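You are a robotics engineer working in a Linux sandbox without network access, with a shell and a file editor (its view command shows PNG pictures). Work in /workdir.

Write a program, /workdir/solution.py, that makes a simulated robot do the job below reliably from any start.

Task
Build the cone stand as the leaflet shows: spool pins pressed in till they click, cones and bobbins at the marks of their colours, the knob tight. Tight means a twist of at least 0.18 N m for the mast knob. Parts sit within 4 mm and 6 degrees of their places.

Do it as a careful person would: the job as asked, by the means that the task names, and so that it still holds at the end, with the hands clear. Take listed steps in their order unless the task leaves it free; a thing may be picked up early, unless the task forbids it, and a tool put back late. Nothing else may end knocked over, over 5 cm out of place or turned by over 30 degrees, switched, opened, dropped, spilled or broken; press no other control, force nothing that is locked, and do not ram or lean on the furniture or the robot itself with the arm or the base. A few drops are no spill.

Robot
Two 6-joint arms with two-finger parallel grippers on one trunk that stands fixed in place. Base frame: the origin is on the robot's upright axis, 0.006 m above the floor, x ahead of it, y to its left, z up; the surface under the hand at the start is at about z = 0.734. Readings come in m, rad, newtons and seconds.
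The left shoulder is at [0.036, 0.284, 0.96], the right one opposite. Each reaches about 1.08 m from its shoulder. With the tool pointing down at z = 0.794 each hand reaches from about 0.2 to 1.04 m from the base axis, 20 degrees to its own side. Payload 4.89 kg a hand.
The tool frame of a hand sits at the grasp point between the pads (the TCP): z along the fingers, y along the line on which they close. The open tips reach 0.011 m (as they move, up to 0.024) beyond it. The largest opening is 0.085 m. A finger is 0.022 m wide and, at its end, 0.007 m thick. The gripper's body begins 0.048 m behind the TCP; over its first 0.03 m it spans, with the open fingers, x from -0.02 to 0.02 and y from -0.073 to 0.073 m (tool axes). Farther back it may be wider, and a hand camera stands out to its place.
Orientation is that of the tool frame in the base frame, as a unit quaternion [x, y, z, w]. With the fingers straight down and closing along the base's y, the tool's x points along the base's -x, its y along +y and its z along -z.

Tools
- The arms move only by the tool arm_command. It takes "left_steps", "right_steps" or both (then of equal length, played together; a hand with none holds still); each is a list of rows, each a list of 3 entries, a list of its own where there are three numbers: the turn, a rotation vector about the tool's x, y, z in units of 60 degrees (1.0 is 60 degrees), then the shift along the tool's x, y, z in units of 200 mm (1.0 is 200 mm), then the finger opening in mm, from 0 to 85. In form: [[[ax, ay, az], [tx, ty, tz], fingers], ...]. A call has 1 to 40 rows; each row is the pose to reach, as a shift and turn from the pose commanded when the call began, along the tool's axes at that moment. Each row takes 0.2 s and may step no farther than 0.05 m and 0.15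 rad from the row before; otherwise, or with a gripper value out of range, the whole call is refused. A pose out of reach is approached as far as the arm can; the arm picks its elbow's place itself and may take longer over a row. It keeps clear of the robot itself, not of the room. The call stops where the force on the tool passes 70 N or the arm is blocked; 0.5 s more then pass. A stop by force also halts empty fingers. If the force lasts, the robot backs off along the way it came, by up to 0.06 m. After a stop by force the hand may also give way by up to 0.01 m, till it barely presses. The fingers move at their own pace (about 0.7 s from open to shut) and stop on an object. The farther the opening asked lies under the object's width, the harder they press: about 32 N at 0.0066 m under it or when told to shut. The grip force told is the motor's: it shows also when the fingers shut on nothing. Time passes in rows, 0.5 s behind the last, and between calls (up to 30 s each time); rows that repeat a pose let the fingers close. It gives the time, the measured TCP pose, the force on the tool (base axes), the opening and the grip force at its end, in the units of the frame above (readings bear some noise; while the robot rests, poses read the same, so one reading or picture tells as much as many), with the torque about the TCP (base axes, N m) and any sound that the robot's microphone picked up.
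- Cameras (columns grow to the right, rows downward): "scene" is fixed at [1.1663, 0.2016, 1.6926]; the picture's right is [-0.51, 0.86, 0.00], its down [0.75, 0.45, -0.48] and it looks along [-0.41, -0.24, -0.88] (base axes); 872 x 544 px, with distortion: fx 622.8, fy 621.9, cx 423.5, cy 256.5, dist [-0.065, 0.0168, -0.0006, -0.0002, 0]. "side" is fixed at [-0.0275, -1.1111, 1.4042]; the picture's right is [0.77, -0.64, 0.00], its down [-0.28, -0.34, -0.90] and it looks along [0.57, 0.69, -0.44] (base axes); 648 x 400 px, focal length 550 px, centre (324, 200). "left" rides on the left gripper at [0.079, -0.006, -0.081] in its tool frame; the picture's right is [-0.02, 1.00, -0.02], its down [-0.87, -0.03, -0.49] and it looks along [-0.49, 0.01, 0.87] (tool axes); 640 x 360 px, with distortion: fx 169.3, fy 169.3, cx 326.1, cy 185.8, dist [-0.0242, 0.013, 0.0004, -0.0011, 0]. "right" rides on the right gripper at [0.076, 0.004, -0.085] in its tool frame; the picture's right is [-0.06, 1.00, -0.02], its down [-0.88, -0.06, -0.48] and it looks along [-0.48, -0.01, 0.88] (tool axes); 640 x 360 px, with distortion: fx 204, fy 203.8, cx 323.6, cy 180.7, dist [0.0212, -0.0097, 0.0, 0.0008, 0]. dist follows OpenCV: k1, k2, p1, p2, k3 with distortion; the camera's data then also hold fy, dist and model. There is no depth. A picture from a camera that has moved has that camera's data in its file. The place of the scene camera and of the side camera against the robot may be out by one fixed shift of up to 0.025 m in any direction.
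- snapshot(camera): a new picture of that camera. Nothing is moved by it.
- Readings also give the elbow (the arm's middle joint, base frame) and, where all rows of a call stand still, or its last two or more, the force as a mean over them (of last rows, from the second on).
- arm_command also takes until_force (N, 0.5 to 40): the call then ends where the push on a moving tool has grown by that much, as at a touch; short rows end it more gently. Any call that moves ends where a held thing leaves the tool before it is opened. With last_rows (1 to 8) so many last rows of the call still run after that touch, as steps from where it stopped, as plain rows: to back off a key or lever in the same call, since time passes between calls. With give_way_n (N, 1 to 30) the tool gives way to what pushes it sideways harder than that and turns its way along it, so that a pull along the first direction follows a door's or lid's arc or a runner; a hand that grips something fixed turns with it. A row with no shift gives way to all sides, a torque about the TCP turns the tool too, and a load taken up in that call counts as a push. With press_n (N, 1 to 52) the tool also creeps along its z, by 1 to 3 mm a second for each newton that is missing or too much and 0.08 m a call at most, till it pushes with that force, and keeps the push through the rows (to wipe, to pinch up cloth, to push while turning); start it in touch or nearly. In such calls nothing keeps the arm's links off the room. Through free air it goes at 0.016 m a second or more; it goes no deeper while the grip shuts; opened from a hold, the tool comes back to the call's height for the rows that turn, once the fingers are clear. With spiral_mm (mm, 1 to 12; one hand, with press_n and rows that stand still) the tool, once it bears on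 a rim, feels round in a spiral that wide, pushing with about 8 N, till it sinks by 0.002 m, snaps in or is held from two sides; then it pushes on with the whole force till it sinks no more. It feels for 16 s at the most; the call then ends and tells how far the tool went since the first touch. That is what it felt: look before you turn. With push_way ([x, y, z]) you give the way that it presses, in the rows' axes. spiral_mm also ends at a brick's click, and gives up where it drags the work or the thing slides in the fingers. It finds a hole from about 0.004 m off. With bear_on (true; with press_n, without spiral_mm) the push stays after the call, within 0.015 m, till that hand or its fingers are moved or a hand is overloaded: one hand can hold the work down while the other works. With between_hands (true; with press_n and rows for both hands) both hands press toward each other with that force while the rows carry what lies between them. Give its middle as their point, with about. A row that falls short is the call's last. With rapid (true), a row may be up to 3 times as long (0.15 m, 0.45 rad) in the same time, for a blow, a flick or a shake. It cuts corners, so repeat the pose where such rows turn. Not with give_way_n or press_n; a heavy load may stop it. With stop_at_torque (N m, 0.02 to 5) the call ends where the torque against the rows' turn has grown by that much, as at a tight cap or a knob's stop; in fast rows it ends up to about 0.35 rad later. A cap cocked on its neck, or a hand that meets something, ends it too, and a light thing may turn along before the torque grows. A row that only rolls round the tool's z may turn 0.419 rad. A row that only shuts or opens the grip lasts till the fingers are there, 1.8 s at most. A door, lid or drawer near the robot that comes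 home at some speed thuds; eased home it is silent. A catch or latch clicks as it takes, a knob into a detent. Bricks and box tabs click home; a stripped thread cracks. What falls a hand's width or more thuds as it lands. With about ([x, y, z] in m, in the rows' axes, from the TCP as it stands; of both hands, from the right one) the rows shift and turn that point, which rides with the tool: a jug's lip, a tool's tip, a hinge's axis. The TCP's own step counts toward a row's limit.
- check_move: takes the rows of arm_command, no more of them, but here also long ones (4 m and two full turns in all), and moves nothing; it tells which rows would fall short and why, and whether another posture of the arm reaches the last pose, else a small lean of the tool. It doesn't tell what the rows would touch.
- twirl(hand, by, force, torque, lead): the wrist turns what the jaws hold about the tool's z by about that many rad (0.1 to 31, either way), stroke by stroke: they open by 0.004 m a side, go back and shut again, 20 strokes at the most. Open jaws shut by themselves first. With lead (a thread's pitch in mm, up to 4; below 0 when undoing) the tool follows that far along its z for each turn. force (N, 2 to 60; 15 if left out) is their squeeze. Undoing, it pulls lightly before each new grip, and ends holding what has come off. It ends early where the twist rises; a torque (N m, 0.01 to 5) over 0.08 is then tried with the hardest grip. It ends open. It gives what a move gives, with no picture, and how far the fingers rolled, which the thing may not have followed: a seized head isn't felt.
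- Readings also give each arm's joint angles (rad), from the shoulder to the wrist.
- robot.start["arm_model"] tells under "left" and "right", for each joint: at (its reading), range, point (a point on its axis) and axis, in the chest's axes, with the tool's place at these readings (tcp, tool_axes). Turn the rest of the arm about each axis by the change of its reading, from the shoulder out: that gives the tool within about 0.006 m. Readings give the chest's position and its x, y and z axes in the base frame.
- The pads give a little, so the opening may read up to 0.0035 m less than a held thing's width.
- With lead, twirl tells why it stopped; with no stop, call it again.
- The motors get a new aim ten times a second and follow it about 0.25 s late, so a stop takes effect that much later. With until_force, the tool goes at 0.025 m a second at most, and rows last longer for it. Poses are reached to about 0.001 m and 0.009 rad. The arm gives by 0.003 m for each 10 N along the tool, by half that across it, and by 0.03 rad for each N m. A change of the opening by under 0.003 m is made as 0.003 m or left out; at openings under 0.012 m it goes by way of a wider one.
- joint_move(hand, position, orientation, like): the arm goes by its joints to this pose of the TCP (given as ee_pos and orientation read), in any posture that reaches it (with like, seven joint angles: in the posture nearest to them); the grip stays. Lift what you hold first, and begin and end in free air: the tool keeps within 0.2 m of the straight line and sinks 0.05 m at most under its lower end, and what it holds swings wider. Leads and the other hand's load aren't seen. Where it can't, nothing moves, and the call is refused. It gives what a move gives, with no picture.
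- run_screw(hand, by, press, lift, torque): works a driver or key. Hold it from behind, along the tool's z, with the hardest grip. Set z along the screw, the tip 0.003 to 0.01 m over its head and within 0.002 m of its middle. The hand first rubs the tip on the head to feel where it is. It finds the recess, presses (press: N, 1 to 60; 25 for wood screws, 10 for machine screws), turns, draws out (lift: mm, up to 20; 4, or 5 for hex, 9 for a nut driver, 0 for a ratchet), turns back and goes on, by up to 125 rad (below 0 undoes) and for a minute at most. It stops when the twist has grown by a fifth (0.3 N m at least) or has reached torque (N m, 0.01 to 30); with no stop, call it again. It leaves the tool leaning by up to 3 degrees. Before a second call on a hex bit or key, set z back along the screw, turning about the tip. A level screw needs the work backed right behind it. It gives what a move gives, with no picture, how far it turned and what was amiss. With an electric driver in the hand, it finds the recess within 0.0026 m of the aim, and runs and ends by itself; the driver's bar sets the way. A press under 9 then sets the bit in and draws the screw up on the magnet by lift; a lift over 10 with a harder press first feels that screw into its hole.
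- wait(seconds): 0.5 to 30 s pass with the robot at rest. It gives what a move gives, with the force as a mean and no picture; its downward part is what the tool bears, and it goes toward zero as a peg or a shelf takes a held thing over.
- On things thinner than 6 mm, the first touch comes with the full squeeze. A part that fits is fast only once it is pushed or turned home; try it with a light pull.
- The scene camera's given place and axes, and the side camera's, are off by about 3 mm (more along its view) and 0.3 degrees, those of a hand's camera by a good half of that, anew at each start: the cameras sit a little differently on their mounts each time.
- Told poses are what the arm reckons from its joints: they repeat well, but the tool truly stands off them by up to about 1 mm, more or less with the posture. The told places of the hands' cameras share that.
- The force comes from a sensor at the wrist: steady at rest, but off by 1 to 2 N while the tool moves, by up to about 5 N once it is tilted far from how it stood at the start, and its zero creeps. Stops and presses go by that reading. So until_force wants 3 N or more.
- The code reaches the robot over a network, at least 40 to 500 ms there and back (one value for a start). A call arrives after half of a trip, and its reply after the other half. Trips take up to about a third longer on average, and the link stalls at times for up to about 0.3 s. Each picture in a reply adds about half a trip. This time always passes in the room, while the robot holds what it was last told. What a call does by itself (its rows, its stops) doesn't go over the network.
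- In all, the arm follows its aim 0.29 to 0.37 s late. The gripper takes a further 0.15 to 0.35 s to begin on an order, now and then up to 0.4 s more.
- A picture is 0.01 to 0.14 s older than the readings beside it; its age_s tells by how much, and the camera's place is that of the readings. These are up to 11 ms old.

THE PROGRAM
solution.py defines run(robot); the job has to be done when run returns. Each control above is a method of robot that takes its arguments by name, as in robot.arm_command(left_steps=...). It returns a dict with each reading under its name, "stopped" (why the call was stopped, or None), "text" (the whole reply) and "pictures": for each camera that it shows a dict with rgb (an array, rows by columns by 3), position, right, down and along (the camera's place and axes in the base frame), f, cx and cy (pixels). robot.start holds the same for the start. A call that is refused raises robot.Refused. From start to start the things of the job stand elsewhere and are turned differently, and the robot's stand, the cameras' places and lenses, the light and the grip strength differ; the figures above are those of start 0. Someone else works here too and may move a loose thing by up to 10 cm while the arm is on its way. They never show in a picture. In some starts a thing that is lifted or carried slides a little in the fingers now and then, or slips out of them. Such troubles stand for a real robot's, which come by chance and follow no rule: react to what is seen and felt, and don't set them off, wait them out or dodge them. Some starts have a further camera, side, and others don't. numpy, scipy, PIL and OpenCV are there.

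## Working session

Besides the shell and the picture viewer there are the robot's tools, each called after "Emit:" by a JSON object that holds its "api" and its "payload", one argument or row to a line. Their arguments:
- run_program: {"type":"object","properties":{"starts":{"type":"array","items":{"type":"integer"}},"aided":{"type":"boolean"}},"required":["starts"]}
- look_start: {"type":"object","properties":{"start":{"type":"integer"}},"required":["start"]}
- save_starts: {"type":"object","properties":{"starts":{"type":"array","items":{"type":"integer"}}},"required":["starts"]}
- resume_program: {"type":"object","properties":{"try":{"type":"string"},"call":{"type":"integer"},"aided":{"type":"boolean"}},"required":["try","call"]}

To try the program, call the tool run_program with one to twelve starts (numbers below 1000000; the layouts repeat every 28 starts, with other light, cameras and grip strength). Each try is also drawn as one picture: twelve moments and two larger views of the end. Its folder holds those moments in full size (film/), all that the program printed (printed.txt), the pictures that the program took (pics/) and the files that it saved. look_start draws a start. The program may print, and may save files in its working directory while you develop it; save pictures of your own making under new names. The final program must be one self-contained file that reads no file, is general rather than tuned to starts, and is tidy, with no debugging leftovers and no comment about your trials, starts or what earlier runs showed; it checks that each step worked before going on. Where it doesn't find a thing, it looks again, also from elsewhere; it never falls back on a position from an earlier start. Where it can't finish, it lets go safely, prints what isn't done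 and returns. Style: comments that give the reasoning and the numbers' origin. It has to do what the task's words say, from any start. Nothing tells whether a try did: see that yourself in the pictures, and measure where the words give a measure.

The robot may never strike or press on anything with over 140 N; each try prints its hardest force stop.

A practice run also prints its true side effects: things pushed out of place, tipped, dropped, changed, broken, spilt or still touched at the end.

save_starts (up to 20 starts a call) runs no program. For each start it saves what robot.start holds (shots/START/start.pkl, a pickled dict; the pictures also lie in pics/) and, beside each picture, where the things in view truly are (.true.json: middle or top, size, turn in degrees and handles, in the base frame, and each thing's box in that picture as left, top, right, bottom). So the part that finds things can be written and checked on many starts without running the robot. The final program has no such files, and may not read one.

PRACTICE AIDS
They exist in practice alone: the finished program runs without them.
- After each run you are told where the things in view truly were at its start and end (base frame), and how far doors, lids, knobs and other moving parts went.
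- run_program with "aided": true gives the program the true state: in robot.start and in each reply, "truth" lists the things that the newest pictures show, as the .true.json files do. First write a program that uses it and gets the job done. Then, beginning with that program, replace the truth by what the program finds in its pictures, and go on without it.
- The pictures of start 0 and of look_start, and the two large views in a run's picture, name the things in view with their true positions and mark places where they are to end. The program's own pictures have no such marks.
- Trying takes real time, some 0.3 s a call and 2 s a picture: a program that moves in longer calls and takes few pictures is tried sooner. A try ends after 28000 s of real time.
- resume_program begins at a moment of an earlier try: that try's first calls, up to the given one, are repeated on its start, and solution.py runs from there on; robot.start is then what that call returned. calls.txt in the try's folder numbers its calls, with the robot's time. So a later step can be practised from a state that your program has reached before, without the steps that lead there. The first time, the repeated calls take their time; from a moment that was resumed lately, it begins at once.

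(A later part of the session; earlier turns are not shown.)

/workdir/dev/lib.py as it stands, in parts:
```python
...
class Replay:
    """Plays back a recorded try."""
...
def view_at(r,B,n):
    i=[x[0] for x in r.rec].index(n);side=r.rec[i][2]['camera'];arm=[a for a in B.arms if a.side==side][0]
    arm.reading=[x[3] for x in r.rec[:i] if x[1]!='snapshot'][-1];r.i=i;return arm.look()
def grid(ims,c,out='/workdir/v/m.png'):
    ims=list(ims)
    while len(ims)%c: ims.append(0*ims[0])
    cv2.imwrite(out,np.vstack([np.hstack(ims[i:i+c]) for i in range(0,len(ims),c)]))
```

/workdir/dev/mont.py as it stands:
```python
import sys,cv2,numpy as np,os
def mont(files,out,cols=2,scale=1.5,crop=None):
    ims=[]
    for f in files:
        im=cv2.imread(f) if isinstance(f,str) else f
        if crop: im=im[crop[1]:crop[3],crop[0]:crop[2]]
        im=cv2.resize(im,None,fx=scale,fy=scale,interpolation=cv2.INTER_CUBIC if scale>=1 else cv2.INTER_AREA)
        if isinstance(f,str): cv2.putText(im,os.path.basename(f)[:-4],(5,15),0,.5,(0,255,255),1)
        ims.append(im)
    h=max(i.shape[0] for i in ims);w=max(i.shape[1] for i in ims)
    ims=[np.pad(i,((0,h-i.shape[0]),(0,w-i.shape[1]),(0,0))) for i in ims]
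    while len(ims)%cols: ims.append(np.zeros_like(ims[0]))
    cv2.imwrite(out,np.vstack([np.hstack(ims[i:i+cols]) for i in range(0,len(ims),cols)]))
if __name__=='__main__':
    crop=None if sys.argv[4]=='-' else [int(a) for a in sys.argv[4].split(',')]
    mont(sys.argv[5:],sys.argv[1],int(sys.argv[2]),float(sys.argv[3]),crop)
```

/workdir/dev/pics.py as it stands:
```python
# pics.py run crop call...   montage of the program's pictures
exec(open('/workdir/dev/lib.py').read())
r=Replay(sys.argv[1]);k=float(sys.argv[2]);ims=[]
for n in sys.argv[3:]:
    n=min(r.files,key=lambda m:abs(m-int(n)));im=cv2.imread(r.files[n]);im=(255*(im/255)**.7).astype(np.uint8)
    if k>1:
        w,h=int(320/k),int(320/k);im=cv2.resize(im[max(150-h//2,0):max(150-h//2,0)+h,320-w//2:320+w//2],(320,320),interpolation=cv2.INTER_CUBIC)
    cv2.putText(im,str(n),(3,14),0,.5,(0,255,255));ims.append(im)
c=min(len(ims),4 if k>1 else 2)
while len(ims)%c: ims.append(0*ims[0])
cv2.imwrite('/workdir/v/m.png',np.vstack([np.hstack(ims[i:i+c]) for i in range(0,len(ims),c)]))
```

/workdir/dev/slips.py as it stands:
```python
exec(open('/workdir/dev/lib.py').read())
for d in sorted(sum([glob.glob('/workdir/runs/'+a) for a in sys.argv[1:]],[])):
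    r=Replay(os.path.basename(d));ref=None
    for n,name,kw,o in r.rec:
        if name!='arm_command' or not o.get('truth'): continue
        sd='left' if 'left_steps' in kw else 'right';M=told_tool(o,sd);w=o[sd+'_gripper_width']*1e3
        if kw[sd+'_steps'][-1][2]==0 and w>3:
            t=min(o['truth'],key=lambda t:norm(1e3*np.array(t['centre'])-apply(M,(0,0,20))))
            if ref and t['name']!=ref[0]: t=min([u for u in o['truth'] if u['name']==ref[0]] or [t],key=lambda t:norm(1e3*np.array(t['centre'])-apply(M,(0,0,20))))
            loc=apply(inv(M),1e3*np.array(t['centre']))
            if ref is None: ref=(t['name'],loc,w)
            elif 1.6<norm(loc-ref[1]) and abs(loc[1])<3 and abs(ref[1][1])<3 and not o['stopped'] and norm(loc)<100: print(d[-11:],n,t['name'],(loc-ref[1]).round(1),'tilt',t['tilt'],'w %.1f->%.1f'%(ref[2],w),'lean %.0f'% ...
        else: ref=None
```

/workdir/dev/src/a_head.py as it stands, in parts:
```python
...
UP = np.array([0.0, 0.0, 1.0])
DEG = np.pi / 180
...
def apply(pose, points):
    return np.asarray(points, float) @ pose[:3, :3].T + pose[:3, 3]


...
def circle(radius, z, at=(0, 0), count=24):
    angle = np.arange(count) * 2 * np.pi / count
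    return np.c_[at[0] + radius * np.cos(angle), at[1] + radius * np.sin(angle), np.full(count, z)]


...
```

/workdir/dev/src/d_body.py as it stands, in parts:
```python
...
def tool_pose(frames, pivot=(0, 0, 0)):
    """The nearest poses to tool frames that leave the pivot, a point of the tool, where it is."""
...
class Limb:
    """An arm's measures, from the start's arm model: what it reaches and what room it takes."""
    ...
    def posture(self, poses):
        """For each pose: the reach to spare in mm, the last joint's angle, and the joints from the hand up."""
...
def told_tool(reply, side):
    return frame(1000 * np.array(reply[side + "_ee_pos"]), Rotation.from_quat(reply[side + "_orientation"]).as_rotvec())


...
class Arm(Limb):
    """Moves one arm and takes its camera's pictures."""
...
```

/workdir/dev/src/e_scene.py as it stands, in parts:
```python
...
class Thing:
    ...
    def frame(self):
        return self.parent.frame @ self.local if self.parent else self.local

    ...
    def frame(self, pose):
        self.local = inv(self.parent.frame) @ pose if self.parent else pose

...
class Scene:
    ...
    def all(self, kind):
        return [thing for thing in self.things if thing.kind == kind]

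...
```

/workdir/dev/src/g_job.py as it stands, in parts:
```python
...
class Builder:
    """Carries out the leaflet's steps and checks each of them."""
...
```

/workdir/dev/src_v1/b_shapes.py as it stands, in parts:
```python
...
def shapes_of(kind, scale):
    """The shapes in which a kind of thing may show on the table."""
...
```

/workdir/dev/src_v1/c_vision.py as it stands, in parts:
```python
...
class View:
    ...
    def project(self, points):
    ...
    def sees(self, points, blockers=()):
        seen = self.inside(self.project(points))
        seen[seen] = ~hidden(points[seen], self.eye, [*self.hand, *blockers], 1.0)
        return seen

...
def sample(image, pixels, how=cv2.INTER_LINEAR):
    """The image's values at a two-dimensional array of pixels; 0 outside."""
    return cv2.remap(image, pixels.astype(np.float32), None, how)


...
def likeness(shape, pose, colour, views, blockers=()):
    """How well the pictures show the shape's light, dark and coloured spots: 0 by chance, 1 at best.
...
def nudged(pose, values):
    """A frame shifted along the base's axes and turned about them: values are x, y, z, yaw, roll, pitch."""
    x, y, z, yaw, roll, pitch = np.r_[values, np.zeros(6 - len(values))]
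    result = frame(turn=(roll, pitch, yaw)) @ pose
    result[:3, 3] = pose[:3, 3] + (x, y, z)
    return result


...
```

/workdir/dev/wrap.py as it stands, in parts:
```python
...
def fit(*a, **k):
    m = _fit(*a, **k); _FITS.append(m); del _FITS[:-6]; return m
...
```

View /workdir/runs/011_start59/film.png

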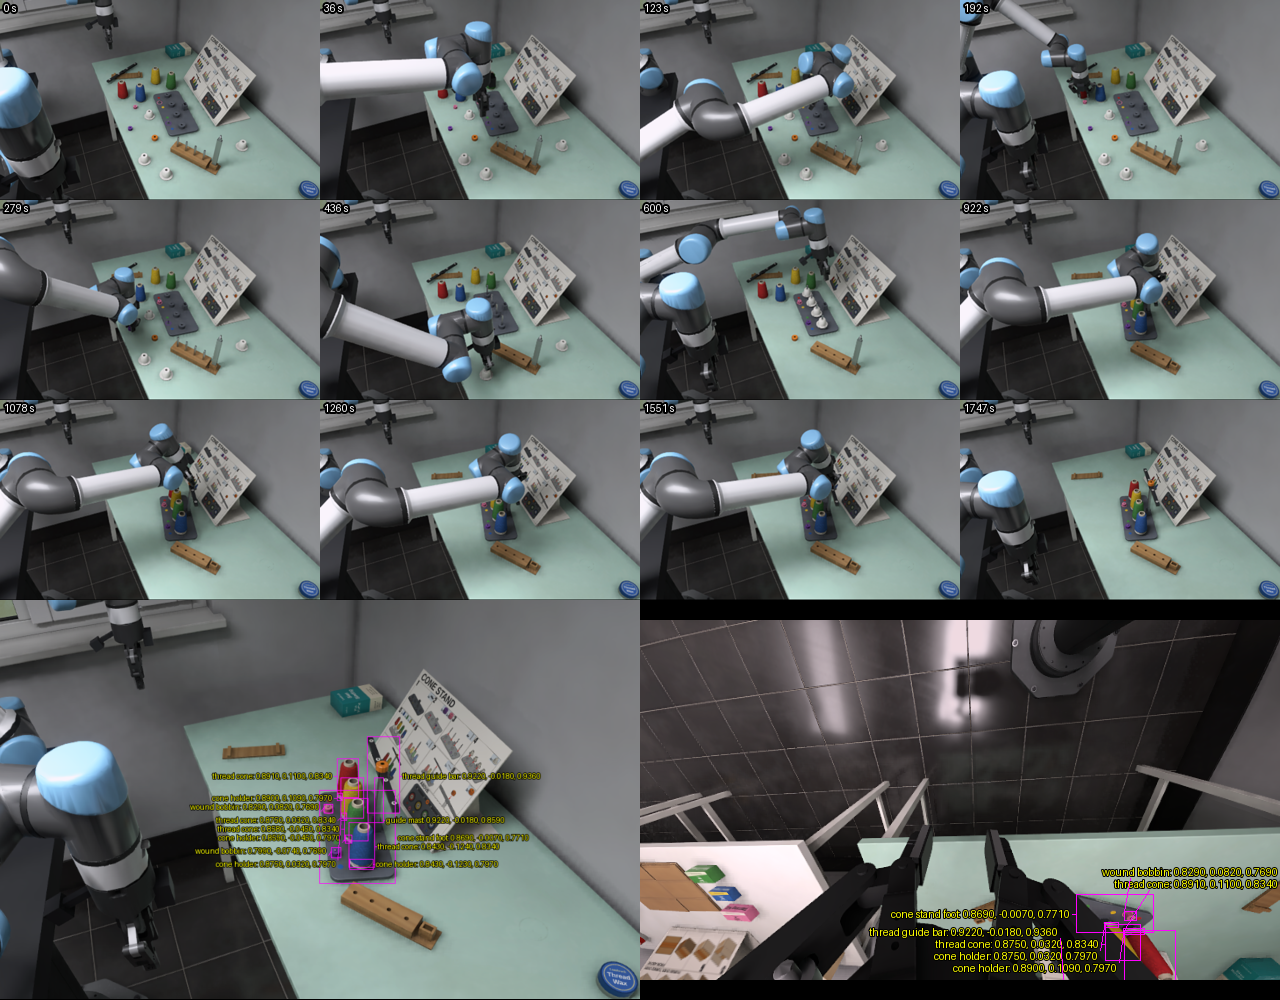

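```bash
cd /workdir && cat > dev/knob.py <<'EOF'
import sys,glob,pickle,numpy as np
for d in sorted(glob.glob('/workdir/runs/'+sys.argv[1])):
    R=pickle.load(open(d+'/rec.pkl','rb'))['rec'];out=[];idle=[]
    for i,(n,name,kw,o) in enumerate(R):
        if 'stop_at_torque' in kw:
            sd='left' if 'left_steps' in kw else 'right';g=o[sd+'_grasp_force']
            if kw['stop_at_torque']<.5:
                idle.append(R[i-2][3][sd+'_torque'][2]);out.append('|%s(%.2f)'%(o['stopped'].split()[3],np.mean(idle[-4:])) if o['stopped'] else '.')
            else: out.append(' %d'%round(100*(o[sd+'_torque'][2]-np.mean(idle[-4:]))))
    if out: print(d[-9:],'grip',g,''.join(out)[:int(sys.argv[2]) if len(sys.argv)>2 else 600])
EOF
python dev/knob.py '011*' 2500; python dev/slips.py '011*' | grep -v "guide bar"; dev/lg 011_start62 | sed -n '/^\[7[89] /,/^\[8[6-9] /p;/^\[22[6-9] /,/^\[235 /p' | cut -c1-170;  dev/lg 011_start63 | sed -n '/^\[9[6-8] /,/^\[10[2-4] /p;/^\[29[2-4] /,/^\[30[0-2] /p' | cut -c1-170
```

```text
1_start57 grip 41.9 ....|17(-0.05) 19 23|3(-0.06) 4 9 6 10 8 7 13 9 7 11 7 11 14 9 8 14 11 14 14 10 11 15 16 18 13 17 19 18 14 16 21 20 20 18 17 19 20 19 20 21 19 21 21 19 18 17 16 22....|17(-0.05)...|17(-0.05)|5(-0.06) 16 16 29 30
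1_start59 grip 25.7 ..|4(0.16) 8 11 12 11 12 13 9 8 14 14 14 15 14 14 14 14 11 13 13 13 5 6 7 5 6 8 6 7 4 4 2 2 0 1 0 -3 -1 -2|3(0.15) 3 7 9 11 12 9 10 13 8 14 12 11 11 13 12 15 13 13 15 14 8 12 11 14 12 10 8 9 8 8 8 6 6 7 4 1 2 -3 -1 1 1 -7 -5 -8|6(0.15) 14 12 15 13 12 12 12 11 11 15 14 13 12 11 14 10 7 8 12 7 10 9 7 2 8 3 3 4 3 0 -1 -2 -7 -4.|9(0.17) 11 12 11 13 13 12 10 10 7 10 9 7 8 5 5 4 8 0 0 -1 -4 -2 -1 -2 -5 -4|4(0.19) 1 11 6 10 10 16 26 32|6(0.17) 11 13 11 17 10 10 13 15 14 12 11 14 12 12 14 11 11 13 10 10 7 7 6 5 5 3 2 2 1 -2 -3 -1 -3 -5|3(0.17) 4 8 6 11 10 10 16 13 12 13 14 26 36|9(0.16) 12 10 14 12 13 14 11 12 10 14 16 12 10 8 8 6 10 10 11 9 5 4 4 2 2 1 1 0.|3(0.17) -2 1 5 11 6 7 7 11 12 7 12 12 16 14 14 13 16 16 14 16 16 16 16 16 16 14 13 14 12 12 12 14 11 6 12 5 6 6 6 4 1 1 1 1 -4|8(0.16) 11 16 13 16 16 16 14 14 15 15 17 12 14 12 14 12 11 7 15 8 6 8 5 4 5 7 4 3 3 0 -3|3(0.15) 4 8 6 8 10 13 12 13 16 13 12 13 13 11 12 13 14 16 14 16 13 16 16 11 12 12 16 12 12 12 10 8 10 11 8 8 8 6 4 2 2 2 6 2|8(0.14) 19 13 15 18 16 13 16 11 16 14 16 12 8 16 9 9 11 15 13 9 11 9 9 7 6 5 5 4|7(0.13) 16 15 19 21 19 19 19 19 22 17 19 19 19 19 19 18 16 22 17 18 14 16 13 9 7 10 9 5 7 6 9..|11(0.14) 16 17 16 17 18 13 14 16 13 9 13 12 13 9 6 8 7 7 9 7 5|3(0.15) 4 8 9 11 11 10 9 9 9 15 15 27 40
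1_start60 grip 30.7 ................|16(0.04) 1 24 30 31
1_start62 grip 39.0 ...................|9(0.06) -1 10 29 32
1_start63 grip 23.4 ................|6(-0.01) 2 14 18 24 26 30 30
1_start64 grip 35.3 ............|19(-0.04) 5|8(-0.04) 2 11 22 24 28 32 34
011_start59 134 spool pin [-2.1 -1.5 -0.6] tilt 0 w 7.9->7.9 lean -24 rows 22 25.6
011_start59 135 spool pin [ 0.9  1.7 -0.5] tilt 0 w 7.9->7.9 lean -24 rows 21 25.9
011_start59 147 spool pin [ 1.8 -0.8  0.5] tilt 0 w 7.9->7.9 lean 12 rows 19 25.3
011_start59 295 guide mast [ 1.  -0.1  1.2] tilt 0 w 18.5->18.5 lean -30 rows 22 25.5
011_start60 80 spool pin [-0.3  1.6 -0. ] tilt 1 w 8.1->8.1 lean -6 rows 22 31.1
011_start60 116 guide mast [22.1 -0.2 49.6] tilt 0 w 8.1->8.1 lean 24 rows 4 31.0
011_start60 228 guide mast [ 1.2  0.9 -0.6] tilt 0 w 18.0->18.0 lean 7 rows 21 30.9
011_start62 73 wound bobbin [ 0.6 -0.2 -2.9] tilt 1 w 21.1->20.8 lean 6 rows 18 39.0
011_start62 83 spool pin [ 0.6 -0.2 12.6] tilt 1 w 8.3->7.9 lean 6 rows 4 38.5
011_start62 190 thread cone [0.1 0.  2.8] tilt 0 w 48.5->47.2 lean 0 rows 18 33.9
011_start63 101 spool pin [-1.  -0.4 -6.5] tilt 0 w 7.6->7.6 lean 13 rows 9 23.6
[78 196s]   refresh foo 82/47/0.5 rac 0/28/0.6 hol 91/100/0.4 hol 0/41/0.3 kno 98/95/0.4 foot ERR [-0.6 -0.4 -1.1] tilt 0
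[78 196s]   confirm purple bobbin m0.78 sh0.58 [-0.1   0.18 -0.18] t0.0 ERR [-0.6 -0.9 -0.1] tilt 0
[78 196s] MOVE right pin cost 0.4 yaw -10 lean 6 grip [-1.  0. 72.] -> foot [ 791. -336.  755.] cpu 71
[80 204s]   refresh lea 106/51/1.6 rac 89/91/0.4 mas 92/39/0.3 hol 85/93/0.5 hol 77/95/0.7 foot ERR [-0.6 -0.4 -1.1] tilt 0
[81 207s]   cmd {'uf': 7} -  z 0.8185 F [0.7, -0.1, 0.2] Tz 0.01 w 0.0215
[83 211s]   picked w 7.9 of 8.0 merit 0.89 ERR [-0.3 -5.6 -6. ] tilt 0
[85 215s]   refresh foo 83/82/0.3 lea 71/35/0.7 rac 91/50/0.6 mas 89/26/0.2 hol 95/49/0.5 hol 0/27/0.4 hol 91/100/0.3 foot ERR [-0.6 -0.4 -1.1] tilt 0
[85 215s]   grip [-0.05 -0.29  0.  ] s0.61 sh0.47 [-8.08 -0.3  -0.  ] s0.58 sh0.38 ERR [ 0.2 -0.  11.4] tilt 0
[86 219s]   cmd {'uf': 5} TOUCH  z 0.8458 F [1.8, 0.1, 0.3] Tz 0.01 w 0.0079
[227 582s]   picked w 18.8 of 18.5 merit 0.47 ERR [  2.   -0.1 -96.9] tilt 0
[229 586s]   refresh foo 83/30/0.1 lea 84/85/0.4 foot ERR [-0.6 -0.4 -1.1] tilt 0
[229 586s]   grip [-0.3  -0.11  0.  ] s0.42 sh0.85 [-3.82 -0.12  0.  ] s0.45 sh0.83 ERR [ 1.6 -0.4 -6.3] tilt 0
[230 590s]   cmd {'uf': 5} TOUCH  z 0.9371 F [1.0, 0.0, 1.2] Tz 0.02 w 0.0188
[231 593s]   cmd {'uf': 5} TOUCH  z 0.9367 F [1.6, 0.0, 0.9] Tz 0.02 w 0.0188
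[232 600s]   cmd {'uf': 5} TOUCH  z 0.906 F [1.6, 0.7, 1.1] Tz 0.01 w 0.0185
[232 600s]   THREAD mast calls 3 gap -5.1
[235 603s]   refresh foo 76/32/0.5 lea 85/86/0.3 foot ERR [-0.6 -0.4 -1.1] tilt 0
[96 227s]   picked w 7.6 of 7.3 merit 0.99 ERR [ 2.3 -3.1 -5.9] tilt 0
[98 232s]   refresh foo 81/82/0.4 lea 95/51/1.3 con 90/54/0.4 con 83/100/0.3 bar 68/48/0.5 hol 92/100/0.3 foot ERR [-0.9 -0.1 -1.4] tilt 0
[98 232s]   grip [-0.14 -0.23  0.  ] s0.55 sh0.53 [-0.65 -0.25  0.  ] s0.59 sh0.53 ERR [-1.   0.6 -1.3] tilt 0
[99 237s]   cmd {'uf': 5} TOUCH  z 0.8196 F [0.9, 2.1, -2.4] Tz 0.0 w 0.0076
[100 240s]   cmd {'uf': 16} -  z 0.8161 F [-1.4, -0.3, 12.8] Tz 0.03 w 0.0076
[101 242s]   cmd {'uf': 26} - snap z 0.8055 F [-2.4, 1.5, 16.5] Tz 0.0 w 0.0076
[101 242s]   THREAD pin calls 3 gap -6.9
[104 246s]   refresh foo 81/80/0.2 lea 93/64/1.4 con 90/54/0.2 con 83/100/0.2 bar 67/45/0.3 hol 93/100/0.2 foot ERR [-0.9 -0.1 -1.4] tilt 0
[292 715s]   picked w 18.7 of 18.1 merit 0.90 ERR [ -0.3   1.6 -44.7] tilt 6
[294 720s]   refresh lea 103/45/0.2 kno 57/100/0.1 foot ERR [-0.9 -0.1 -1.4] tilt 0
[294 720s]   grip [-0.31  0.01 -0.  ] s0.50 sh0.55 [-0.95 -0.   -0.01] s0.55 sh0.55 ERR [ 0.1 -0.3 -1.1] tilt 4
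[295 724s]   cmd {'uf': 5} TOUCH  z 0.949 F [0.1, 0.2, 1.4] Tz 0.03 w 0.0187
[296 728s]   cmd {'uf': 5} TOUCH  z 0.9366 F [0.2, -0.2, 2.1] Tz 0.03 w 0.0187
[297 731s]   cmd {'uf': 5} TOUCH  z 0.9366 F [0.4, -0.3, 1.6] Tz 0.02 w 0.0187
[298 734s]   cmd {'uf': 5} TOUCH  z 0.9366 F [0.4, -0.5, 1.5] Tz 0.03 w 0.0187
[299 738s]   cmd {'uf': 5} TOUCH  z 0.9269 F [-0.2, -0.4, 2.0] Tz 0.04 w 0.0187
[299 738s]   THREAD bar calls 5 gap 0.8
[302 741s]   refresh lea 102/42/0.5 kno 68/100/0.9 foot ERR [-0.9 -0.1 -1.4] tilt 0
```

```bash
cd /workdir && export OMP_NUM_THREADS=1 OPENBLAS_NUM_THREADS=1 && dev/lg 011_start59 | grep -e "confirm knob" -e TIGHT -e "THREAD knob" -e "confirm bar"; dev/lg 011_start57 | grep -e "confirm knob" -e TIGHT -e "THREAD knob"; cat > /tmp/t3.py <<'EOF'
exec(open('/workdir/dev/lib.py').read())
r=Replay('011_start59')
for n,name,kw,o in r.rec:
    if (n in range(504,511) or n in range(853,859) or n in (340,350,360,370,380,381,382,383,384,385)) and name!='snapshot':
        sd='left' if 'left_steps' in kw else 'right'
        T={t['name']:t for t in o['truth']};b=T.get('thread guide bar');m=T.get('guide mast')
        print(n,tool_pose(told_tool(o,sd)),o[sd+'_force'],o[sd+'_torque'],o[sd+'_gripper_width'],*[(t['centre'],t['yaw'],t['tilt']) for t in (b,) if t])
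EOF
python /tmp/t3.py; python dev/pics.py 011_start59 2.5 330 512 620 860
```

```text
[314 852s]   confirm bar m0.72 sh0.93 [-0.25  0.42  0.68] t0.4 ERR [-0.3  0.9 -0.3] tilt 0
[323 875s]   THREAD knob calls 1 gap 6.9
[326 878s]   confirm knob m0.78 sh1.00 [-0.1   0.12 -0.19] t0.0 
[512 1181s]   confirm knob m0.79 sh1.00 [-0.32  0.37  4.39] t0.0 
[512 1181s] TIGHT False
[571 1271s]   confirm knob m0.78 sh1.00 [-0.26  0.3   3.87] t0.0 
[571 1271s] TIGHT False
[860 1738s]   confirm knob m0.79 sh1.00 [-0.31  0.26  1.08] t0.0 
[860 1738s] TIGHT True
[264 665s]   THREAD knob calls 1 gap 5.3
[267 668s]   confirm knob m0.93 sh1.00 [ 0.42  0.03 -0.06] t0.0 
[390 948s]   confirm knob m0.77 sh1.00 [-0.07 -0.03  0.64] t0.1 
[390 948s] TIGHT True
340 [918.1  -22.8  972.     1.01   0.53] [1.7, -2.2, 0.2] [0.27, 0.18, 0.24] 0.0281 ([0.923, -0.018, 0.936], 77.0, 0)
350 [915.4  -21.5  972.     0.61   0.53] [0.4, -1.7, -0.2] [0.37, 0.39, 0.3] 0.0281 ([0.922, -0.018, 0.936], 77.0, 0)
360 [914.9  -18.   972.1    0.2    0.52] [1.5, -1.6, 2.1] [0.39, 0.11, 0.21] 0.0281 ([0.923, -0.018, 0.936], 77.0, 0)
370 [915.7  -16.2  972.1   -0.19   0.52] [0.9, -0.6, 2.3] [0.36, -0.01, 0.18] 0.0276 ([0.924, -0.019, 0.936], 78.0, 1)
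380 [919.8  -24.4  970.6    1.37   0.52] [0.8, -1.7, 0.5] [0.17, 0.07, 0.13] 0.0271 ([0.922, -0.018, 0.936], 78.0, 0)
381 [919.9  -23.9  970.7    1.27   0.52] [2.4, -2.2, 0.5] [0.28, 0.26, 0.25] 0.0271 ([0.923, -0.018, 0.936], 81.0, 0)
382 [918.6  -23.4  972.2    1.24   0.52] [1.0, -1.6, -1.6] [0.25, 0.18, 0.18] 0.0271 ([0.922, -0.017, 0.938], 79.0, 0)
383 [919.   -23.7  971.1    1.19   0.52] [0.0, -2.3, -2.1] [0.05, 0.33, 0.22] 0.0271 ([0.922, -0.018, 0.937], 78.0, 0)
384 [918.7  -23.7  973.2    1.15   0.52] [0.0, -1.6, -0.9] [0.28, 0.48, 0.24] 0.0271 ([0.923, -0.018, 0.939], 78.0, 0)
385 [918.6  -23.3  971.5    1.11   0.52] [-0.2, -1.9, -2.4] [0.33, 0.38, 0.26] 0.0271 ([0.923, -0.018, 0.937], 78.0, 0)
504 [917.9  -23.   971.8    0.96   0.53] [-0.3, -1.6, -2.7] [0.43, 0.36, 0.25] 0.0283 ([0.922, -0.019, 0.943], 78.0, 0)
505 [917.2  -22.7  972.4    0.92   0.52] [0.1, -0.7, -1.8] [0.54, 0.51, 0.29] 0.0283 ([0.922, -0.018, 0.944], 77.0, 0)
506 [917.5  -22.8  972.4    0.89   0.53] [-0.6, -1.4, -0.8] [0.42, 0.5, 0.28] 0.0283 ([0.922, -0.019, 0.944], 74.0, 0)
507 [917.   -22.2  972.2    0.84   0.52] [0.0, -0.9, -0.8] [0.57, 0.33, 0.35] 0.0283 ([0.922, -0.018, 0.944], 73.0, 0)
508 [917.2  -22.   972.2    0.81   0.52] [0.7, -1.7, -0.5] [0.32, 0.21, 0.44] 0.0283 ([0.922, -0.018, 0.944], 72.0, 0)
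509 [917.1  -21.8  972.1    0.77   0.53] [1.4, -2.1, -0.5] [0.33, 0.04, 0.51] 0.0283 ([0.922, -0.018, 0.943], 72.0, 1)
510 [916.2  -21.4  972.2    0.76   0.53] [1.8, -2.1, -0.8] [0.31, 0.17, 0.26] 0.0403 ([0.922, -0.018, 0.936], 80.0, 0)
853 [917.6  -22.9  971.4    0.96   0.53] [-0.5, -2.5, -2.7] [0.45, 0.21, 0.24] 0.0283 ([0.922, -0.018, 0.944], 78.0, 0)
854 [917.9  -22.4  972.     0.91   0.52] [1.1, -2.5, -3.3] [0.37, 0.16, 0.3] 0.0283 ([0.923, -0.017, 0.945], 76.0, 0)
855 [917.1  -22.2  973.1    0.88   0.52] [1.1, -3.1, -1.0] [0.38, -0.1, 0.3] 0.0281 ([0.923, -0.017, 0.946], 75.0, 0)
856 [917.1  -23.1  972.6    0.83   0.53] [1.6, -3.1, 1.2] [0.33, -0.09, 0.42] 0.0283 ([0.923, -0.018, 0.946], 73.0, 0)
857 [916.2  -22.1  972.5    0.8    0.52] [2.5, -3.6, 2.2] [0.24, -0.17, 0.55] 0.0283 ([0.923, -0.017, 0.946], 72.0, 0)
858 [916.2  -22.1  971.3    0.79   0.52] [1.3, -3.2, -0.6] [0.44, 0.12, 0.3] 0.0403 ([0.922, -0.018, 0.936], 80.0, 0)
```

View /workdir/v/m.png

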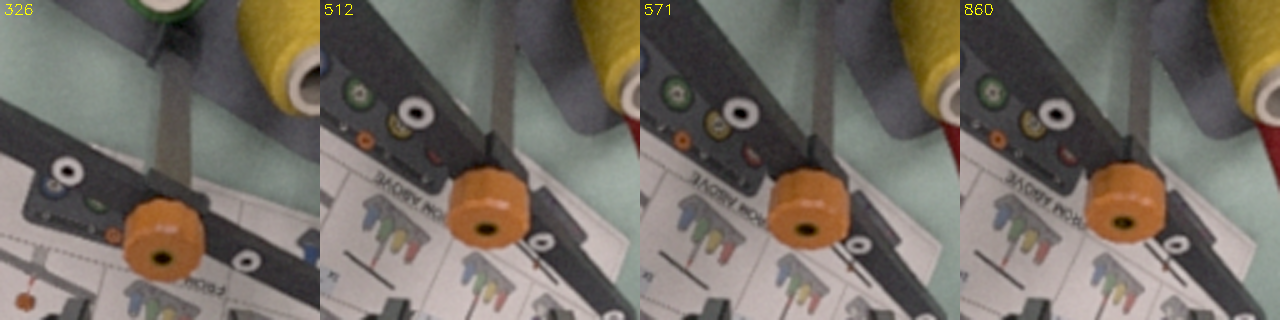

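```bash
cd /workdir && export OMP_NUM_THREADS=1 OPENBLAS_NUM_THREADS=1 && cat > /tmp/t3.py <<'EOF'
exec(open('/workdir/dev/lib.py').read())
for d in sorted(glob.glob('runs/01[01]_*')):
  r=Replay(d[5:]);last=None;on=False
  for n,name,kw,o in r.rec:
    on|='stop_at_torque' in kw
    if on and name!='snapshot':
        sd='left' if 'left_steps' in kw else 'right'
        T={t['name']:t for t in o['truth']};b=T.get('thread guide bar')
        if not b: continue
        z=b['centre'][2]*1e3;p=tool_pose(told_tool(o,sd))
        if last and z-last[0]>2.5: print(d[5:],n,{k:v if 'steps' not in k else len(v) for k,v in kw.items()},'bar',last[0],z,'hand',last[1],p,o[sd+'_force'],o['stopped'])
        last=z,p
EOF
python /tmp/t3.py | cut -c1-420
```

```text
010_start31 245 {'left_steps': 2, 'stop_at_torque': 2} bar 937.0 940.0 hand [915.    34.3  972.1   -0.37   0.42] [915.4   35.   975.    -0.42   0.42] [0.1, -0.2, -7.7] None
011_start59 501 {'right_steps': 16, 'stop_at_torque': 0.12} bar 936.0 941.0 hand [920.7  -23.5  965.     1.37   0.52] [918.5  -23.9  969.9    1.08   0.53] [1.4, -2.2, -1.7] stopped in row 4 (right hand): the torque grew by the amount asked; the commanded pose is now the measured one
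011_start59 502 {'right_steps': 2, 'stop_at_torque': 1} bar 941.0 945.0 hand [918.5  -23.9  969.9    1.08   0.53] [917.6  -22.4  973.6    1.04   0.52] [0.8, -2.5, -1.1] None
011_start59 555 {'right_steps': 16, 'stop_at_torque': 0.12} bar 936.0 940.0 hand [920.7  -23.7  965.     1.37   0.52] [919.9  -24.3  968.8    1.3    0.53] [1.6, -2.1, -1.3] stopped in row 3 (right hand): the torque grew by the amount asked; the commanded pose is now the measured one
011_start59 556 {'right_steps': 2, 'stop_at_torque': 1} bar 940.0 944.0 hand [919.9  -24.3  968.8    1.3    0.53] [918.8  -22.4  972.7    1.26   0.52] [1.0, -2.2, -1.9] None
011_start59 697 {'right_steps': 2, 'stop_at_torque': 1} bar 936.0 939.0 hand [920.   -24.   970.3    1.27   0.53] [919.1  -23.2  972.8    1.22   0.53] [0.1, -2.4, -1.9] None
011_start59 735 {'right_steps': 2, 'stop_at_torque': 1} bar 936.0 939.0 hand [914.8  -15.3  970.5   -0.26   0.53] [915.5  -15.   973.2   -0.29   0.52] [0.7, -2.1, -3.9] None
011_start59 844 {'right_steps': 16, 'stop_at_torque': 0.12} bar 936.0 941.0 hand [920.3  -24.1  963.4    1.37   0.52] [919.5  -24.7  968.1    1.31   0.52] [1.9, -2.7, -2.9] stopped in row 3 (right hand): the torque grew by the amount asked; the commanded pose is now the measured one
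011_start59 845 {'right_steps': 2, 'stop_at_torque': 1} bar 941.0 945.0 hand [919.5  -24.7  968.1    1.31   0.52] [919.6  -23.3  972.4    1.28   0.52] [0.9, -3.0, -1.9] None
```

```bash
cd /workdir && export OMP_NUM_THREADS=1 OPENBLAS_NUM_THREADS=1 && cat > /tmp/t3.py <<'EOF'
exec(open('/workdir/dev/lib.py').read())
r=Replay('011_start59');A=Arm(r,'right');prev=None
def step(row): return frame(200*np.array(row[1]),np.array(row[0])*60*DEG)
for n,name,kw,o in r.rec:
    if name=='snapshot': continue
    if 496<=n<=503 or 841<=n<=845:
        sd='right';p=tool_pose(told_tool(o,sd));want=tool_pose(told_tool(prev,sd)@step(kw['right_steps'][-1]))
        print(n,len(kw['right_steps']),'%.1fs'%(o['time_s']-prev['time_s']),p,'want',want,A.posture(p[None])[0].round(),o['right_joint angles'],o[sd+'_force'],(o['stopped'] or '')[:20])
        if n==499: print(o['text'][:500])
    prev=o
# all calls: how far from wanted
for d in sorted(glob.glob('runs/011_*')):
    r=Replay(d[5:]);prev=r.start;E=[]
    for n,name,kw,o in r.rec:
        if name=='snapshot': continue
        sd='left' if 'left_steps' in kw else 'right'
        if not o['stopped']:
            e=norm((told_tool(o,sd)-told_tool(prev,sd)@step(kw[sd+'_steps'][-1]))[:3,3])
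            if e>2.5 and kw.get('stop_at_torque',0)<.5: E.append('%d:%.0f/%.0f'%(n,e,Limb(r.start,sd).posture(tool_pose(told_tool(o,sd))[None])[0][0]))
        prev=o
    print(d,*E)
EOF
python /tmp/t3.py | cut -c1-620
```

```text
496 2 1.4s [914.9  -14.3  971.9   -0.44   0.53] want [915.46 -14.17 971.98  -0.43   0.52] [25.] [0.396, 1.1, 0.0, 0.496, 1.97, 1.953, 0.761] [1.0, -1.8, 10.7] 
497 2 1.3s [916.   -14.2  972.    -0.47   0.52] want [915.59 -13.92 971.97  -0.47   0.52] [20.] [0.398, 1.124, 0.0, 0.44, 1.918, 1.962, 0.799] [1.1, -1.6, 10.2] 
498 2 2.5s [915.9  -14.2  972.    -0.47   0.52] want [916.   -14.2  972.    -0.47   0.52] [20.] [0.398, 1.121, 0.0, 0.443, 1.92, 1.962, 0.799] [1.2, -1.3, -1.2] 
499 17 4.3s [920.6  -23.5  964.7    1.37   0.52] want [920.3  -23.93 972.21   1.37   0.52] [19.] [0.168, 1.129, 0.0, 0.407, 1.726, 1.084, -1.155] [1.3, -1.5, 0.4] 
time_s: 1163.9
left_ee_pos: [0.4209, 0.4184, 1.0397]
left_orientation: [0.0, 1.0, 0.004, -0.001]
left_force: [0.6, -0.1, 0.1]
left_torque: [-0.02, 0.06, 0.0]
left_gripper_width: 0.06
left_grasp_force: 0.0
left_joint angles: [-0.372, -0.358, 0.0, 2.126, 1.768, 1.578, -0.372]
left_elbow: [-0.0762, 0.3591, 1.3578]
right_ee_pos: [0.9206, -0.0235, 0.9647]
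right_orientation: [-0.612, 0.748, 0.167, 0.195]
right_force: [1.3, -1.5, 0.4]
right_torque: [0.17, 0.14, 0.17]
right_gripper_width: 0.0403
right_g
500 2 1.8s [920.7  -23.5  965.     1.37   0.52] want [920.6  -23.5  964.7    1.37   0.52] [19.] [0.168, 1.129, 0.0, 0.407, 1.728, 1.082, -1.154] [1.0, -1.4, 0.5] 
501 16 1.7s [918.5  -23.9  969.9    1.08   0.53] want [915.7  -13.68 971.97  -0.51   0.52] [47.] [0.187, 1.004, 0.0, 0.674, 2.019, 1.164, -0.826] [1.4, -2.2, -1.7] stopped in row 4 (ri
502 2 1.4s [917.6  -22.4  973.6    1.04   0.52] want [918.18 -23.09 972.17   1.04   0.52] [49.] [0.194, 0.991, 0.0, 0.693, 2.049, 1.187, -0.775] [0.8, -2.5, -1.1] 
503 2 1.2s [917.8  -22.8  972.     1.01   0.52] want [917.95 -22.95 972.16   1.     0.52] [52.] [0.195, 0.984, 0.0, 0.716, 2.077, 1.197, -0.738] [0.1, -1.2, -0.8] 
841 2 2.1s [915.9  -14.   971.9   -0.49   0.52] want [916.1  -14.   971.9   -0.49   0.52] [18.] [0.4, 1.131, 0.0, 0.419, 1.897, 1.967, 0.824] [0.1, -2.0, -2.0] 
842 17 4.3s [920.2  -24.1  963.2    1.38   0.52] want [920.3  -23.93 972.21   1.37   0.52] [19.] [0.168, 1.131, 0.0, 0.405, 1.721, 1.084, -1.157] [0.5, -2.1, -0.3] 
843 2 1.9s [920.3  -24.1  963.4    1.37   0.52] want [920.2  -24.1  963.2    1.38   0.52] [20.] [0.168, 1.129, 0.0, 0.405, 1.723, 1.086, -1.157] [0.3, -2.2, -0.5] 
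844 16 1.4s [919.5  -24.7  968.1    1.31   0.52] want [915.7  -13.68 971.97  -0.51   0.52] [26.] [0.169, 1.086, 0.0, 0.492, 1.805, 1.093, -1.089] [1.9, -2.7, -2.9] stopped in row 3 (ri
845 2 1.3s [919.6  -23.3  972.4    1.28   0.52] want [919.64 -23.75 972.19   1.27   0.52] [28.] [0.175, 1.072, 0.0, 0.515, 1.834, 1.108, -1.044] [0.9, -3.0, -1.9] 
runs/011_start57 88:11/37 89:9/40 91:17/32 101:7/61 103:6/54 113:7/101 115:6/94 126:7/136 128:7/130 225:3/416 253:4/370
runs/011_start58 40:3/74
runs/011_start59 125:7/44 127:6/36 138:6/37 140:6/31 142:3/142 150:7/31 152:7/25 162:8/153 164:8/147 225:3/420 231:9/8 233:9/5 274:3/390 308:3/55 465:8/21 499:8/19 553:7/19 774:10/20 842:9/19
runs/011_start60 28:4/92 83:7/98 85:6/90 95:7/143 97:7/133 108:7/122 110:6/114 121:7/169 123:8/164 170:3/387 241:3/25 316:4/414
runs/011_start61 8:3/9
runs/011_start62 54:3/245 99:7/169 101:7/161 111:7/101 113:7/94 123:7/258 125:7/249 338:3/420
runs/011_start63 100:11/39 101:3/40 103:11/32 114:7/50 116:6/44 126:7/128 128:6/120 138:7/122 140:6/119
runs/011_start64 14:3/415 28:3/6 39:3/320 89:3/24 93:7/45 95:6/36 105:7/87 107:7/79 118:7/81 120:7/73 132:7/53 134:6/46
```

```bash
cd /workdir && export OMP_NUM_THREADS=1 OPENBLAS_NUM_THREADS=1 && cat > dev/calls.py <<'EOF'
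# calls.py RUN first last
exec(open('/workdir/dev/lib.py').read())
r=Replay(sys.argv[1]);prev=r.start
def step(row): return frame(200*np.array(row[1]),np.array(row[0])*60*DEG)
for n,name,kw,o in r.rec:
    if name=='snapshot': continue
    if int(sys.argv[2])<=n<=int(sys.argv[3]):
        sd='left' if 'left_steps' in kw else 'right';p=tool_pose(told_tool(o,sd));want=tool_pose(told_tool(prev,sd)@step(kw[sd+'_steps'][-1]))
        print(n,len(kw[sd+'_steps']),*[v for k,v in kw.items() if 'steps' not in k],'%.1fs'%(o['time_s']-prev['time_s']),p,'off',(p-want)[:3].round(1),'F',o[sd+'_force'],'w',o[sd+'_gripper_width'],(o['stopped'] or '')[:20],o.get('heard') or '')
    prev=o
EOF
python dev/calls.py 011_start64 92 98;python dev/calls.py 011_start57 87 93; python dev/calls.py 011_start59 230 236
```

```text
92 29 5 5.8s [893.2  -64.7  824.6    0.34   0.11] off [-0.   0.3 15.4] F [0.4, 0.1, 0.8] w 0.008 stopped in row 20 (r 
93 9 16 2.7s [893.3  -65.3  819.5    0.34   0.12] off [ 0.1 -0.6  7.1] F [0.2, -0.1, 9.9] w 0.008  snap
94 2 2.0s [893.3  -65.3  819.5    0.34   0.12] off [0. 0. 0.] F [0.0, 0.0, 0.7] w 0.0224  
95 4 1.6s [893.2  -64.9  866.9    0.34   0.11] off [-0.1  0.4 -6.3] F [0.0, 0.1, 0.2] w 0.0224  
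97 17 7.0s [ 822.4  -463.1   862.9     1.46   -0.1 ] off [ 2.1 -0.7 -1.1] F [-0.1, -0.7, 0.8] w 0.0224  
87 29 5 4.9s [ 935.2  -175.    827.      0.09    0.11] off [ 0.2 -0.1 17.7] F [0.4, -0.9, -2.3] w 0.0077 stopped in row 17 (r 
88 10 16 2.8s [ 935.6  -175.1   823.      0.09    0.11] off [ 0.4 -0.1 10.5] F [-3.5, -1.5, 13.7] w 0.0077  
89 9 26 2.7s [ 936.4  -175.    818.7     0.09    0.12] off [0.8 0.1 9.2] F [-4.6, -3.0, 28.6] w 0.0077  snap
90 2 2.4s [ 936.5  -175.1   818.7     0.09    0.12] off [ 0.1 -0.1  0. ] F [-0.9, -0.9, 0.2] w 0.0224  
91 4 1.6s [ 935.8  -174.7   854.7     0.09    0.1 ] off [ -0.7   0.4 -17.3] F [-0.5, -0.8, -0.5] w 0.0224  
93 16 6.8s [ 957.3  -369.4   863.1    -1.17    0.1 ] off [ 0.5  0.2 -0.2] F [-0.5, -0.8, -0.4] w 0.0224  
230 2 1.9s [918.6   27.7  793.9   -0.02   0.21] off [ 0.1 -0.2 -0.3] F [0.3, -1.9, -0.1] w 0.0293  
231 20 5.0s [919.2  -17.1  793.8   -0.22   0.21] off [2.6 9.  0.4] F [2.7, 18.8, 2.6] w 0.0295  
232 2 2.2s [919.4  -17.1  793.9   -0.22   0.21] off [0.2 0.  0.1] F [0.4, 0.2, -0.1] w 0.042  
233 3 1.5s [914.   -24.2  841.8   -0.25   0.21] off [-2.8 -8.4 -0.4] F [0.2, -0.6, -0.9] w 0.042  
234 11 3.3s [771.9   39.7  960.7   -0.49  -0.27] off [ 0.3  0.5 -0.1] F [0.4, -1.2, -0.1] w 0.042  
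235 2 2.0s [771.9   39.7  960.5   -0.49  -0.27] off [ 0.   0.  -0.2] F [0.8, -1.4, 0.0] w 0.0852  
```

```bash
cd /workdir && export OMP_NUM_THREADS=1 OPENBLAS_NUM_THREADS=1
dev/lg 011_start58 | grep things | cut -c1-900; dev/lg 011_start61 | grep things | head -1| cut -c1-900; cat > /tmp/t4.py <<'EOF'
exec(open('/workdir/dev/lib.py').read())
ims=[]
for d,P in (('011_start58',(702,47,741)),('011_start61',(702,24,748))):
    r=Replay(d);B=Builder(r);V=[view_at(r,B,n) for n in sorted(r.files)[:12]]
    P=np.array([P],float);V=sorted([v for v in V if v.sees(P)[0]],key=lambda v:norm(v.eye-P[0]))[:5]
    for v in V:
        u=v.project(P)[0];ims.append(cv2.resize(cv2.getRectSubPix(v.rgb[:,:,::-1].copy(),(80,80),tuple(u)),(240,240),interpolation=cv2.INTER_CUBIC))
grid(ims,5)
EOF
python /tmp/t4.py
```

```text
[26 31s] things leaflet [1068.  109.  738.]; rack [ 903. -224.  738.]; mast [-0.7  3.2 -1.9] tilt 0; pin [  5.2 -33.3   2.5] tilt 0; pin [-1.1  3.1  2.5] tilt 0; pin [-1.5  2.6  2.5] tilt 0; pin [-0.9  3.1  2.5] tilt 0; red cone [-0.9  1.5  2.4] tilt 0; yellow cone [-1.   1.8  2.5] tilt 0; green cone [-1.7  2.6  2.5] tilt 0; blue cone [-1.   2.   2.5] tilt 0; bar [-0.4  1.4  1.2] tilt 2; cradle [778. 397. 738.]; holder [-1.   2.6  2.4] tilt 0; holder [-1.3  3.2  2.4] tilt 0; holder [-1.6  3.   2.4] tilt 0; holder [-1.4  2.6  2.4] tilt 0; knob [675. -14. 738.]; pink bobbin [379.9  -0.8  13.2] tilt 0; purple bobbin [-1.1  2.   2.7] tilt 0; carton [1256.  712.  738.]; cpu 65
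[50 112s] things foot [-0.1  0.9  0.6] tilt 0; leaflet [1069.  107.  736.]; rack [ 904. -227.  736.]; mast [ 0.6  1.4 -3.7] tilt 0; pin [  7.  -36.    0.7] tilt 0; pin [0.6 0.5 0.7] tilt 0; pin [0.2 0.1 0.7] tilt 0; pin [0.8 0.6 0.7] tilt 0; red cone [-0.5  0.4  0.5] tilt 0; yellow cone [0.1 0.4 0.6] tilt 0; green cone [0.1 0.9 0.6] tilt 0; blue cone [0.4 0.4 0.6] tilt 0; bar [0.1 0.5 0.7] tilt 2; cradle [778. 397. 736.]; holder [0.5 0.4 0.5] tilt 0; holder [0.3 0.9 0.5] tilt 0; holder [-0.   1.   0.4] tilt 0; holder [0.3 0.2 0.5] tilt 0; knob [676. -16. 736.]; pink bobbin [380.2  -1.6  11.2] tilt 0; purple bobbin [0.1 0.2 0.8] tilt 0; carton [1256.  712.  736.]; cpu 71
[26 36s] things leaflet [1106.  -97.  747.]; rack [ 853. -323.  747.]; mast [-2.8  4.2  3.1] tilt 0; pin [-33.7 -19.7   4.3] tilt 0; pin [-3.5  3.8  4.3] tilt 0; pin [-3.2  4.3  4.3] tilt 0; pin [-2.9  3.9  4.3] tilt 0; red cone [-1.8  1.   3.4] tilt 0; yellow cone [-3.7  0.7  3.4] tilt 0; green cone [-1.6  0.6  3.4] tilt 0; blue cone [-2.6  0.   3.4] tilt 0; bar [-2.4  1.2  0.8] tilt 2; cradle [762. 395. 747.]; holder [-2.4  4.7  4.3] tilt 0; holder [-2.4  4.3  4.3] tilt 0; holder [-2.   4.4  4.3] tilt 0; holder [-1.9  4.   4.3] tilt 0; knob [733. 147. 747.]; pink bobbin LOST; purple bobbin [-2.7  4.2  4.3] tilt 0; carton [1126.  466.  747.]; cpu 64
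```

View /workdir/v/m.png

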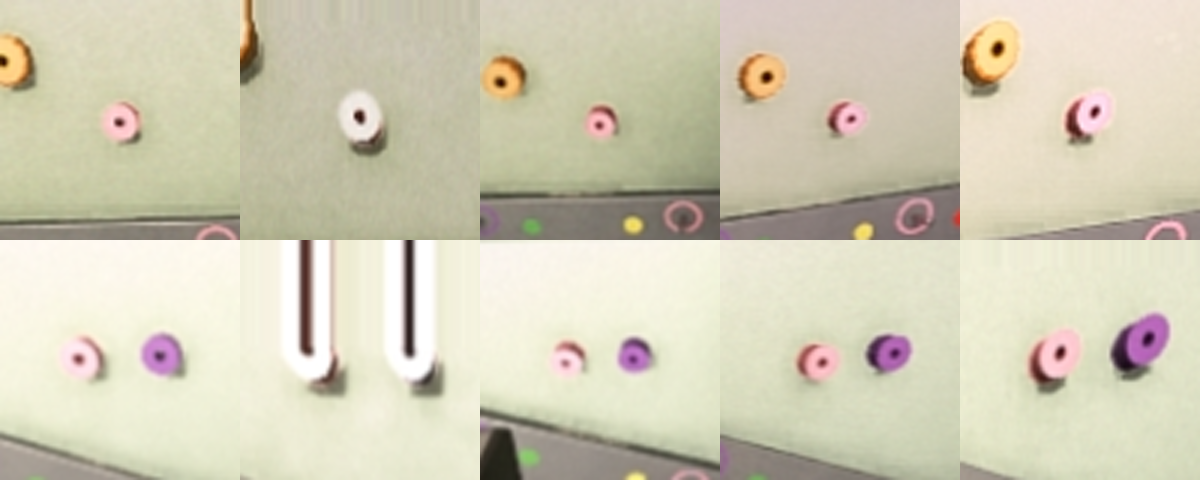

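```bash
cd /workdir && export OMP_NUM_THREADS=1 OPENBLAS_NUM_THREADS=1 && cat >> dev/lib.py <<'EOF'
def first_truth(r,upto=30):
    T=[]
    for n,name,kw,o in r.rec[:upto]:
        for t in o.get('truth') or []:
            if not any(u['name']==t['name'] and norm(np.array(u['centre'])-t['centre'])<.003 for u in T): T.append(t)
    return T
EOF
cat > /tmp/t4.py <<'EOF'
exec(open('/workdir/dev/lib.py').read())
for d in sorted(glob.glob('runs/01[01]_*')+glob.glob('runs/007*')):
    r=Replay(d[5:]);B=Builder(r);V=[view_at(r,B,n) for n in sorted(r.files)[:12]];T=first_truth(r);k=[t for t in T if 'foot' in t['name']][0]['size'][0]/.31;out=[]
    for t in T:
        if 'bobbin' in t['name']:
            sh=shapes_of('bobbin',k)[0];p=frame(1e3*np.array(t['centre'])-6*k*UP);m=fit(sh,lambda x,v:nudged(p,x),(3,3,2),V,play=1.5);p=nudged(p,m.values)
            pts=apply(p,circle(7,12)*k);C=[];H=[]
            for v in V:
                if v.sees(pts).all(): C.append(sample(v.tint,v.project(pts[None]))[0].mean(0));H.append(sample(v.tint,v.project(pts.mean(0)[None,None]))[0,0,0])
            C=np.array(C);c=C[:,1]+1j*C[:,2]
            out.append((np.angle(c.mean()),'s%.2f pink %.2f purp %.2f hue %.0f±%.0f chr %.2f tone %.2f hole %.2f'%(m.score,likeness(sh,p,'pink',V),likeness(sh,p,'purple',V),np.angle(c.mean())/DEG,np.angle(c).std()/DEG,abs(c.mean()),C[:,0].mean(),np.mean(H))))
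    print(d[14:],*[o[1] for o in sorted(out)],sep=' | ')
EOF
python /tmp/t4.py
```

```text
28 | s0.51 pink 0.01 purp 0.46 hue -80±6 chr 0.47 tone -0.43 hole -0.79 | s0.54 pink 0.35 purp 0.02 hue -36±8 chr 0.28 tone 0.18 hole -0.59
33 | s0.55 pink 0.01 purp 0.51 hue -82±5 chr 0.46 tone -0.58 hole -0.87 | s0.51 pink 0.39 purp 0.01 hue -27±8 chr 0.32 tone -0.09 hole -0.54
39 | s0.53 pink 0.01 purp 0.54 hue -83±4 chr 0.49 tone -0.63 hole -0.88 | s0.45 pink 0.33 purp 0.02 hue -28±16 chr 0.28 tone -0.10 hole -0.78
31 | s0.63 pink 0.00 purp 0.53 hue -88±3 chr 0.52 tone -0.62 hole -0.97 | s0.57 pink 0.44 purp 0.02 hue -42±21 chr 0.36 tone -0.02 hole -0.83
47 | s0.58 pink 0.01 purp 0.54 hue -82±5 chr 0.49 tone -0.48 hole -0.90 | s0.49 pink 0.36 purp 0.00 hue -16±16 chr 0.44 tone 0.08 hole -0.52
52 | s0.62 pink 0.00 purp 0.56 hue -83±2 chr 0.52 tone -0.46 hole -0.94 | s0.62 pink 0.50 purp 0.00 hue -28±4 chr 0.38 tone 0.27 hole -0.65
56 | s0.65 pink 0.00 purp 0.50 hue -86±5 chr 0.45 tone -0.69 hole -0.93 | s0.61 pink 0.48 purp 0.00 hue -31±2 chr 0.34 tone -0.17 hole -0.82
57 | s0.51 pink 0.01 purp 0.52 hue -81±4 chr 0.51 tone -0.47 hole -0.84 | s0.52 pink 0.44 purp 0.00 hue -29±3 chr 0.35 tone 0.16 hole -0.39
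58 | s0.49 pink 0.01 purp 0.55 hue -81±2 chr 0.51 tone -0.49 hole -0.82 | s0.41 pink 0.06 purp 0.11 hue -66±20 chr 0.16 tone 0.13 hole -0.56
59 | s0.66 pink 0.00 purp 0.54 hue -86±4 chr 0.52 tone -0.69 hole -0.96 | s0.59 pink 0.49 purp 0.01 hue -38±25 chr 0.40 tone -0.15 hole -0.82
60 | s0.66 pink 0.01 purp 0.53 hue -80±4 chr 0.50 tone -0.69 hole -0.93 | s0.53 pink 0.32 purp 0.01 hue -26±35 chr 0.24 tone -0.16 hole -0.64
61 | s0.48 pink 0.01 purp 0.52 hue -80±3 chr 0.50 tone -0.68 hole -0.82 | s0.36 pink 0.13 purp 0.10 hue -45±36 chr 0.18 tone -0.25 hole -0.51
62 | s0.63 pink 0.01 purp 0.53 hue -82±4 chr 0.47 tone -0.56 hole -0.92 | s0.59 pink 0.36 purp 0.01 hue -28±11 chr 0.27 tone 0.04 hole -0.68
63 | s0.55 pink 0.00 purp 0.55 hue -84±3 chr 0.49 tone -0.59 hole -0.94 | s0.51 pink 0.40 purp 0.01 hue -33±11 chr 0.30 tone 0.09 hole -0.74
64 | s0.42 pink 0.00 purp 0.53 hue -84±5 chr 0.47 tone -0.30 hole -0.70 | s0.46 pink 0.39 purp 0.01 hue -29±9 chr 0.29 tone -0.21 hole -0.68
```

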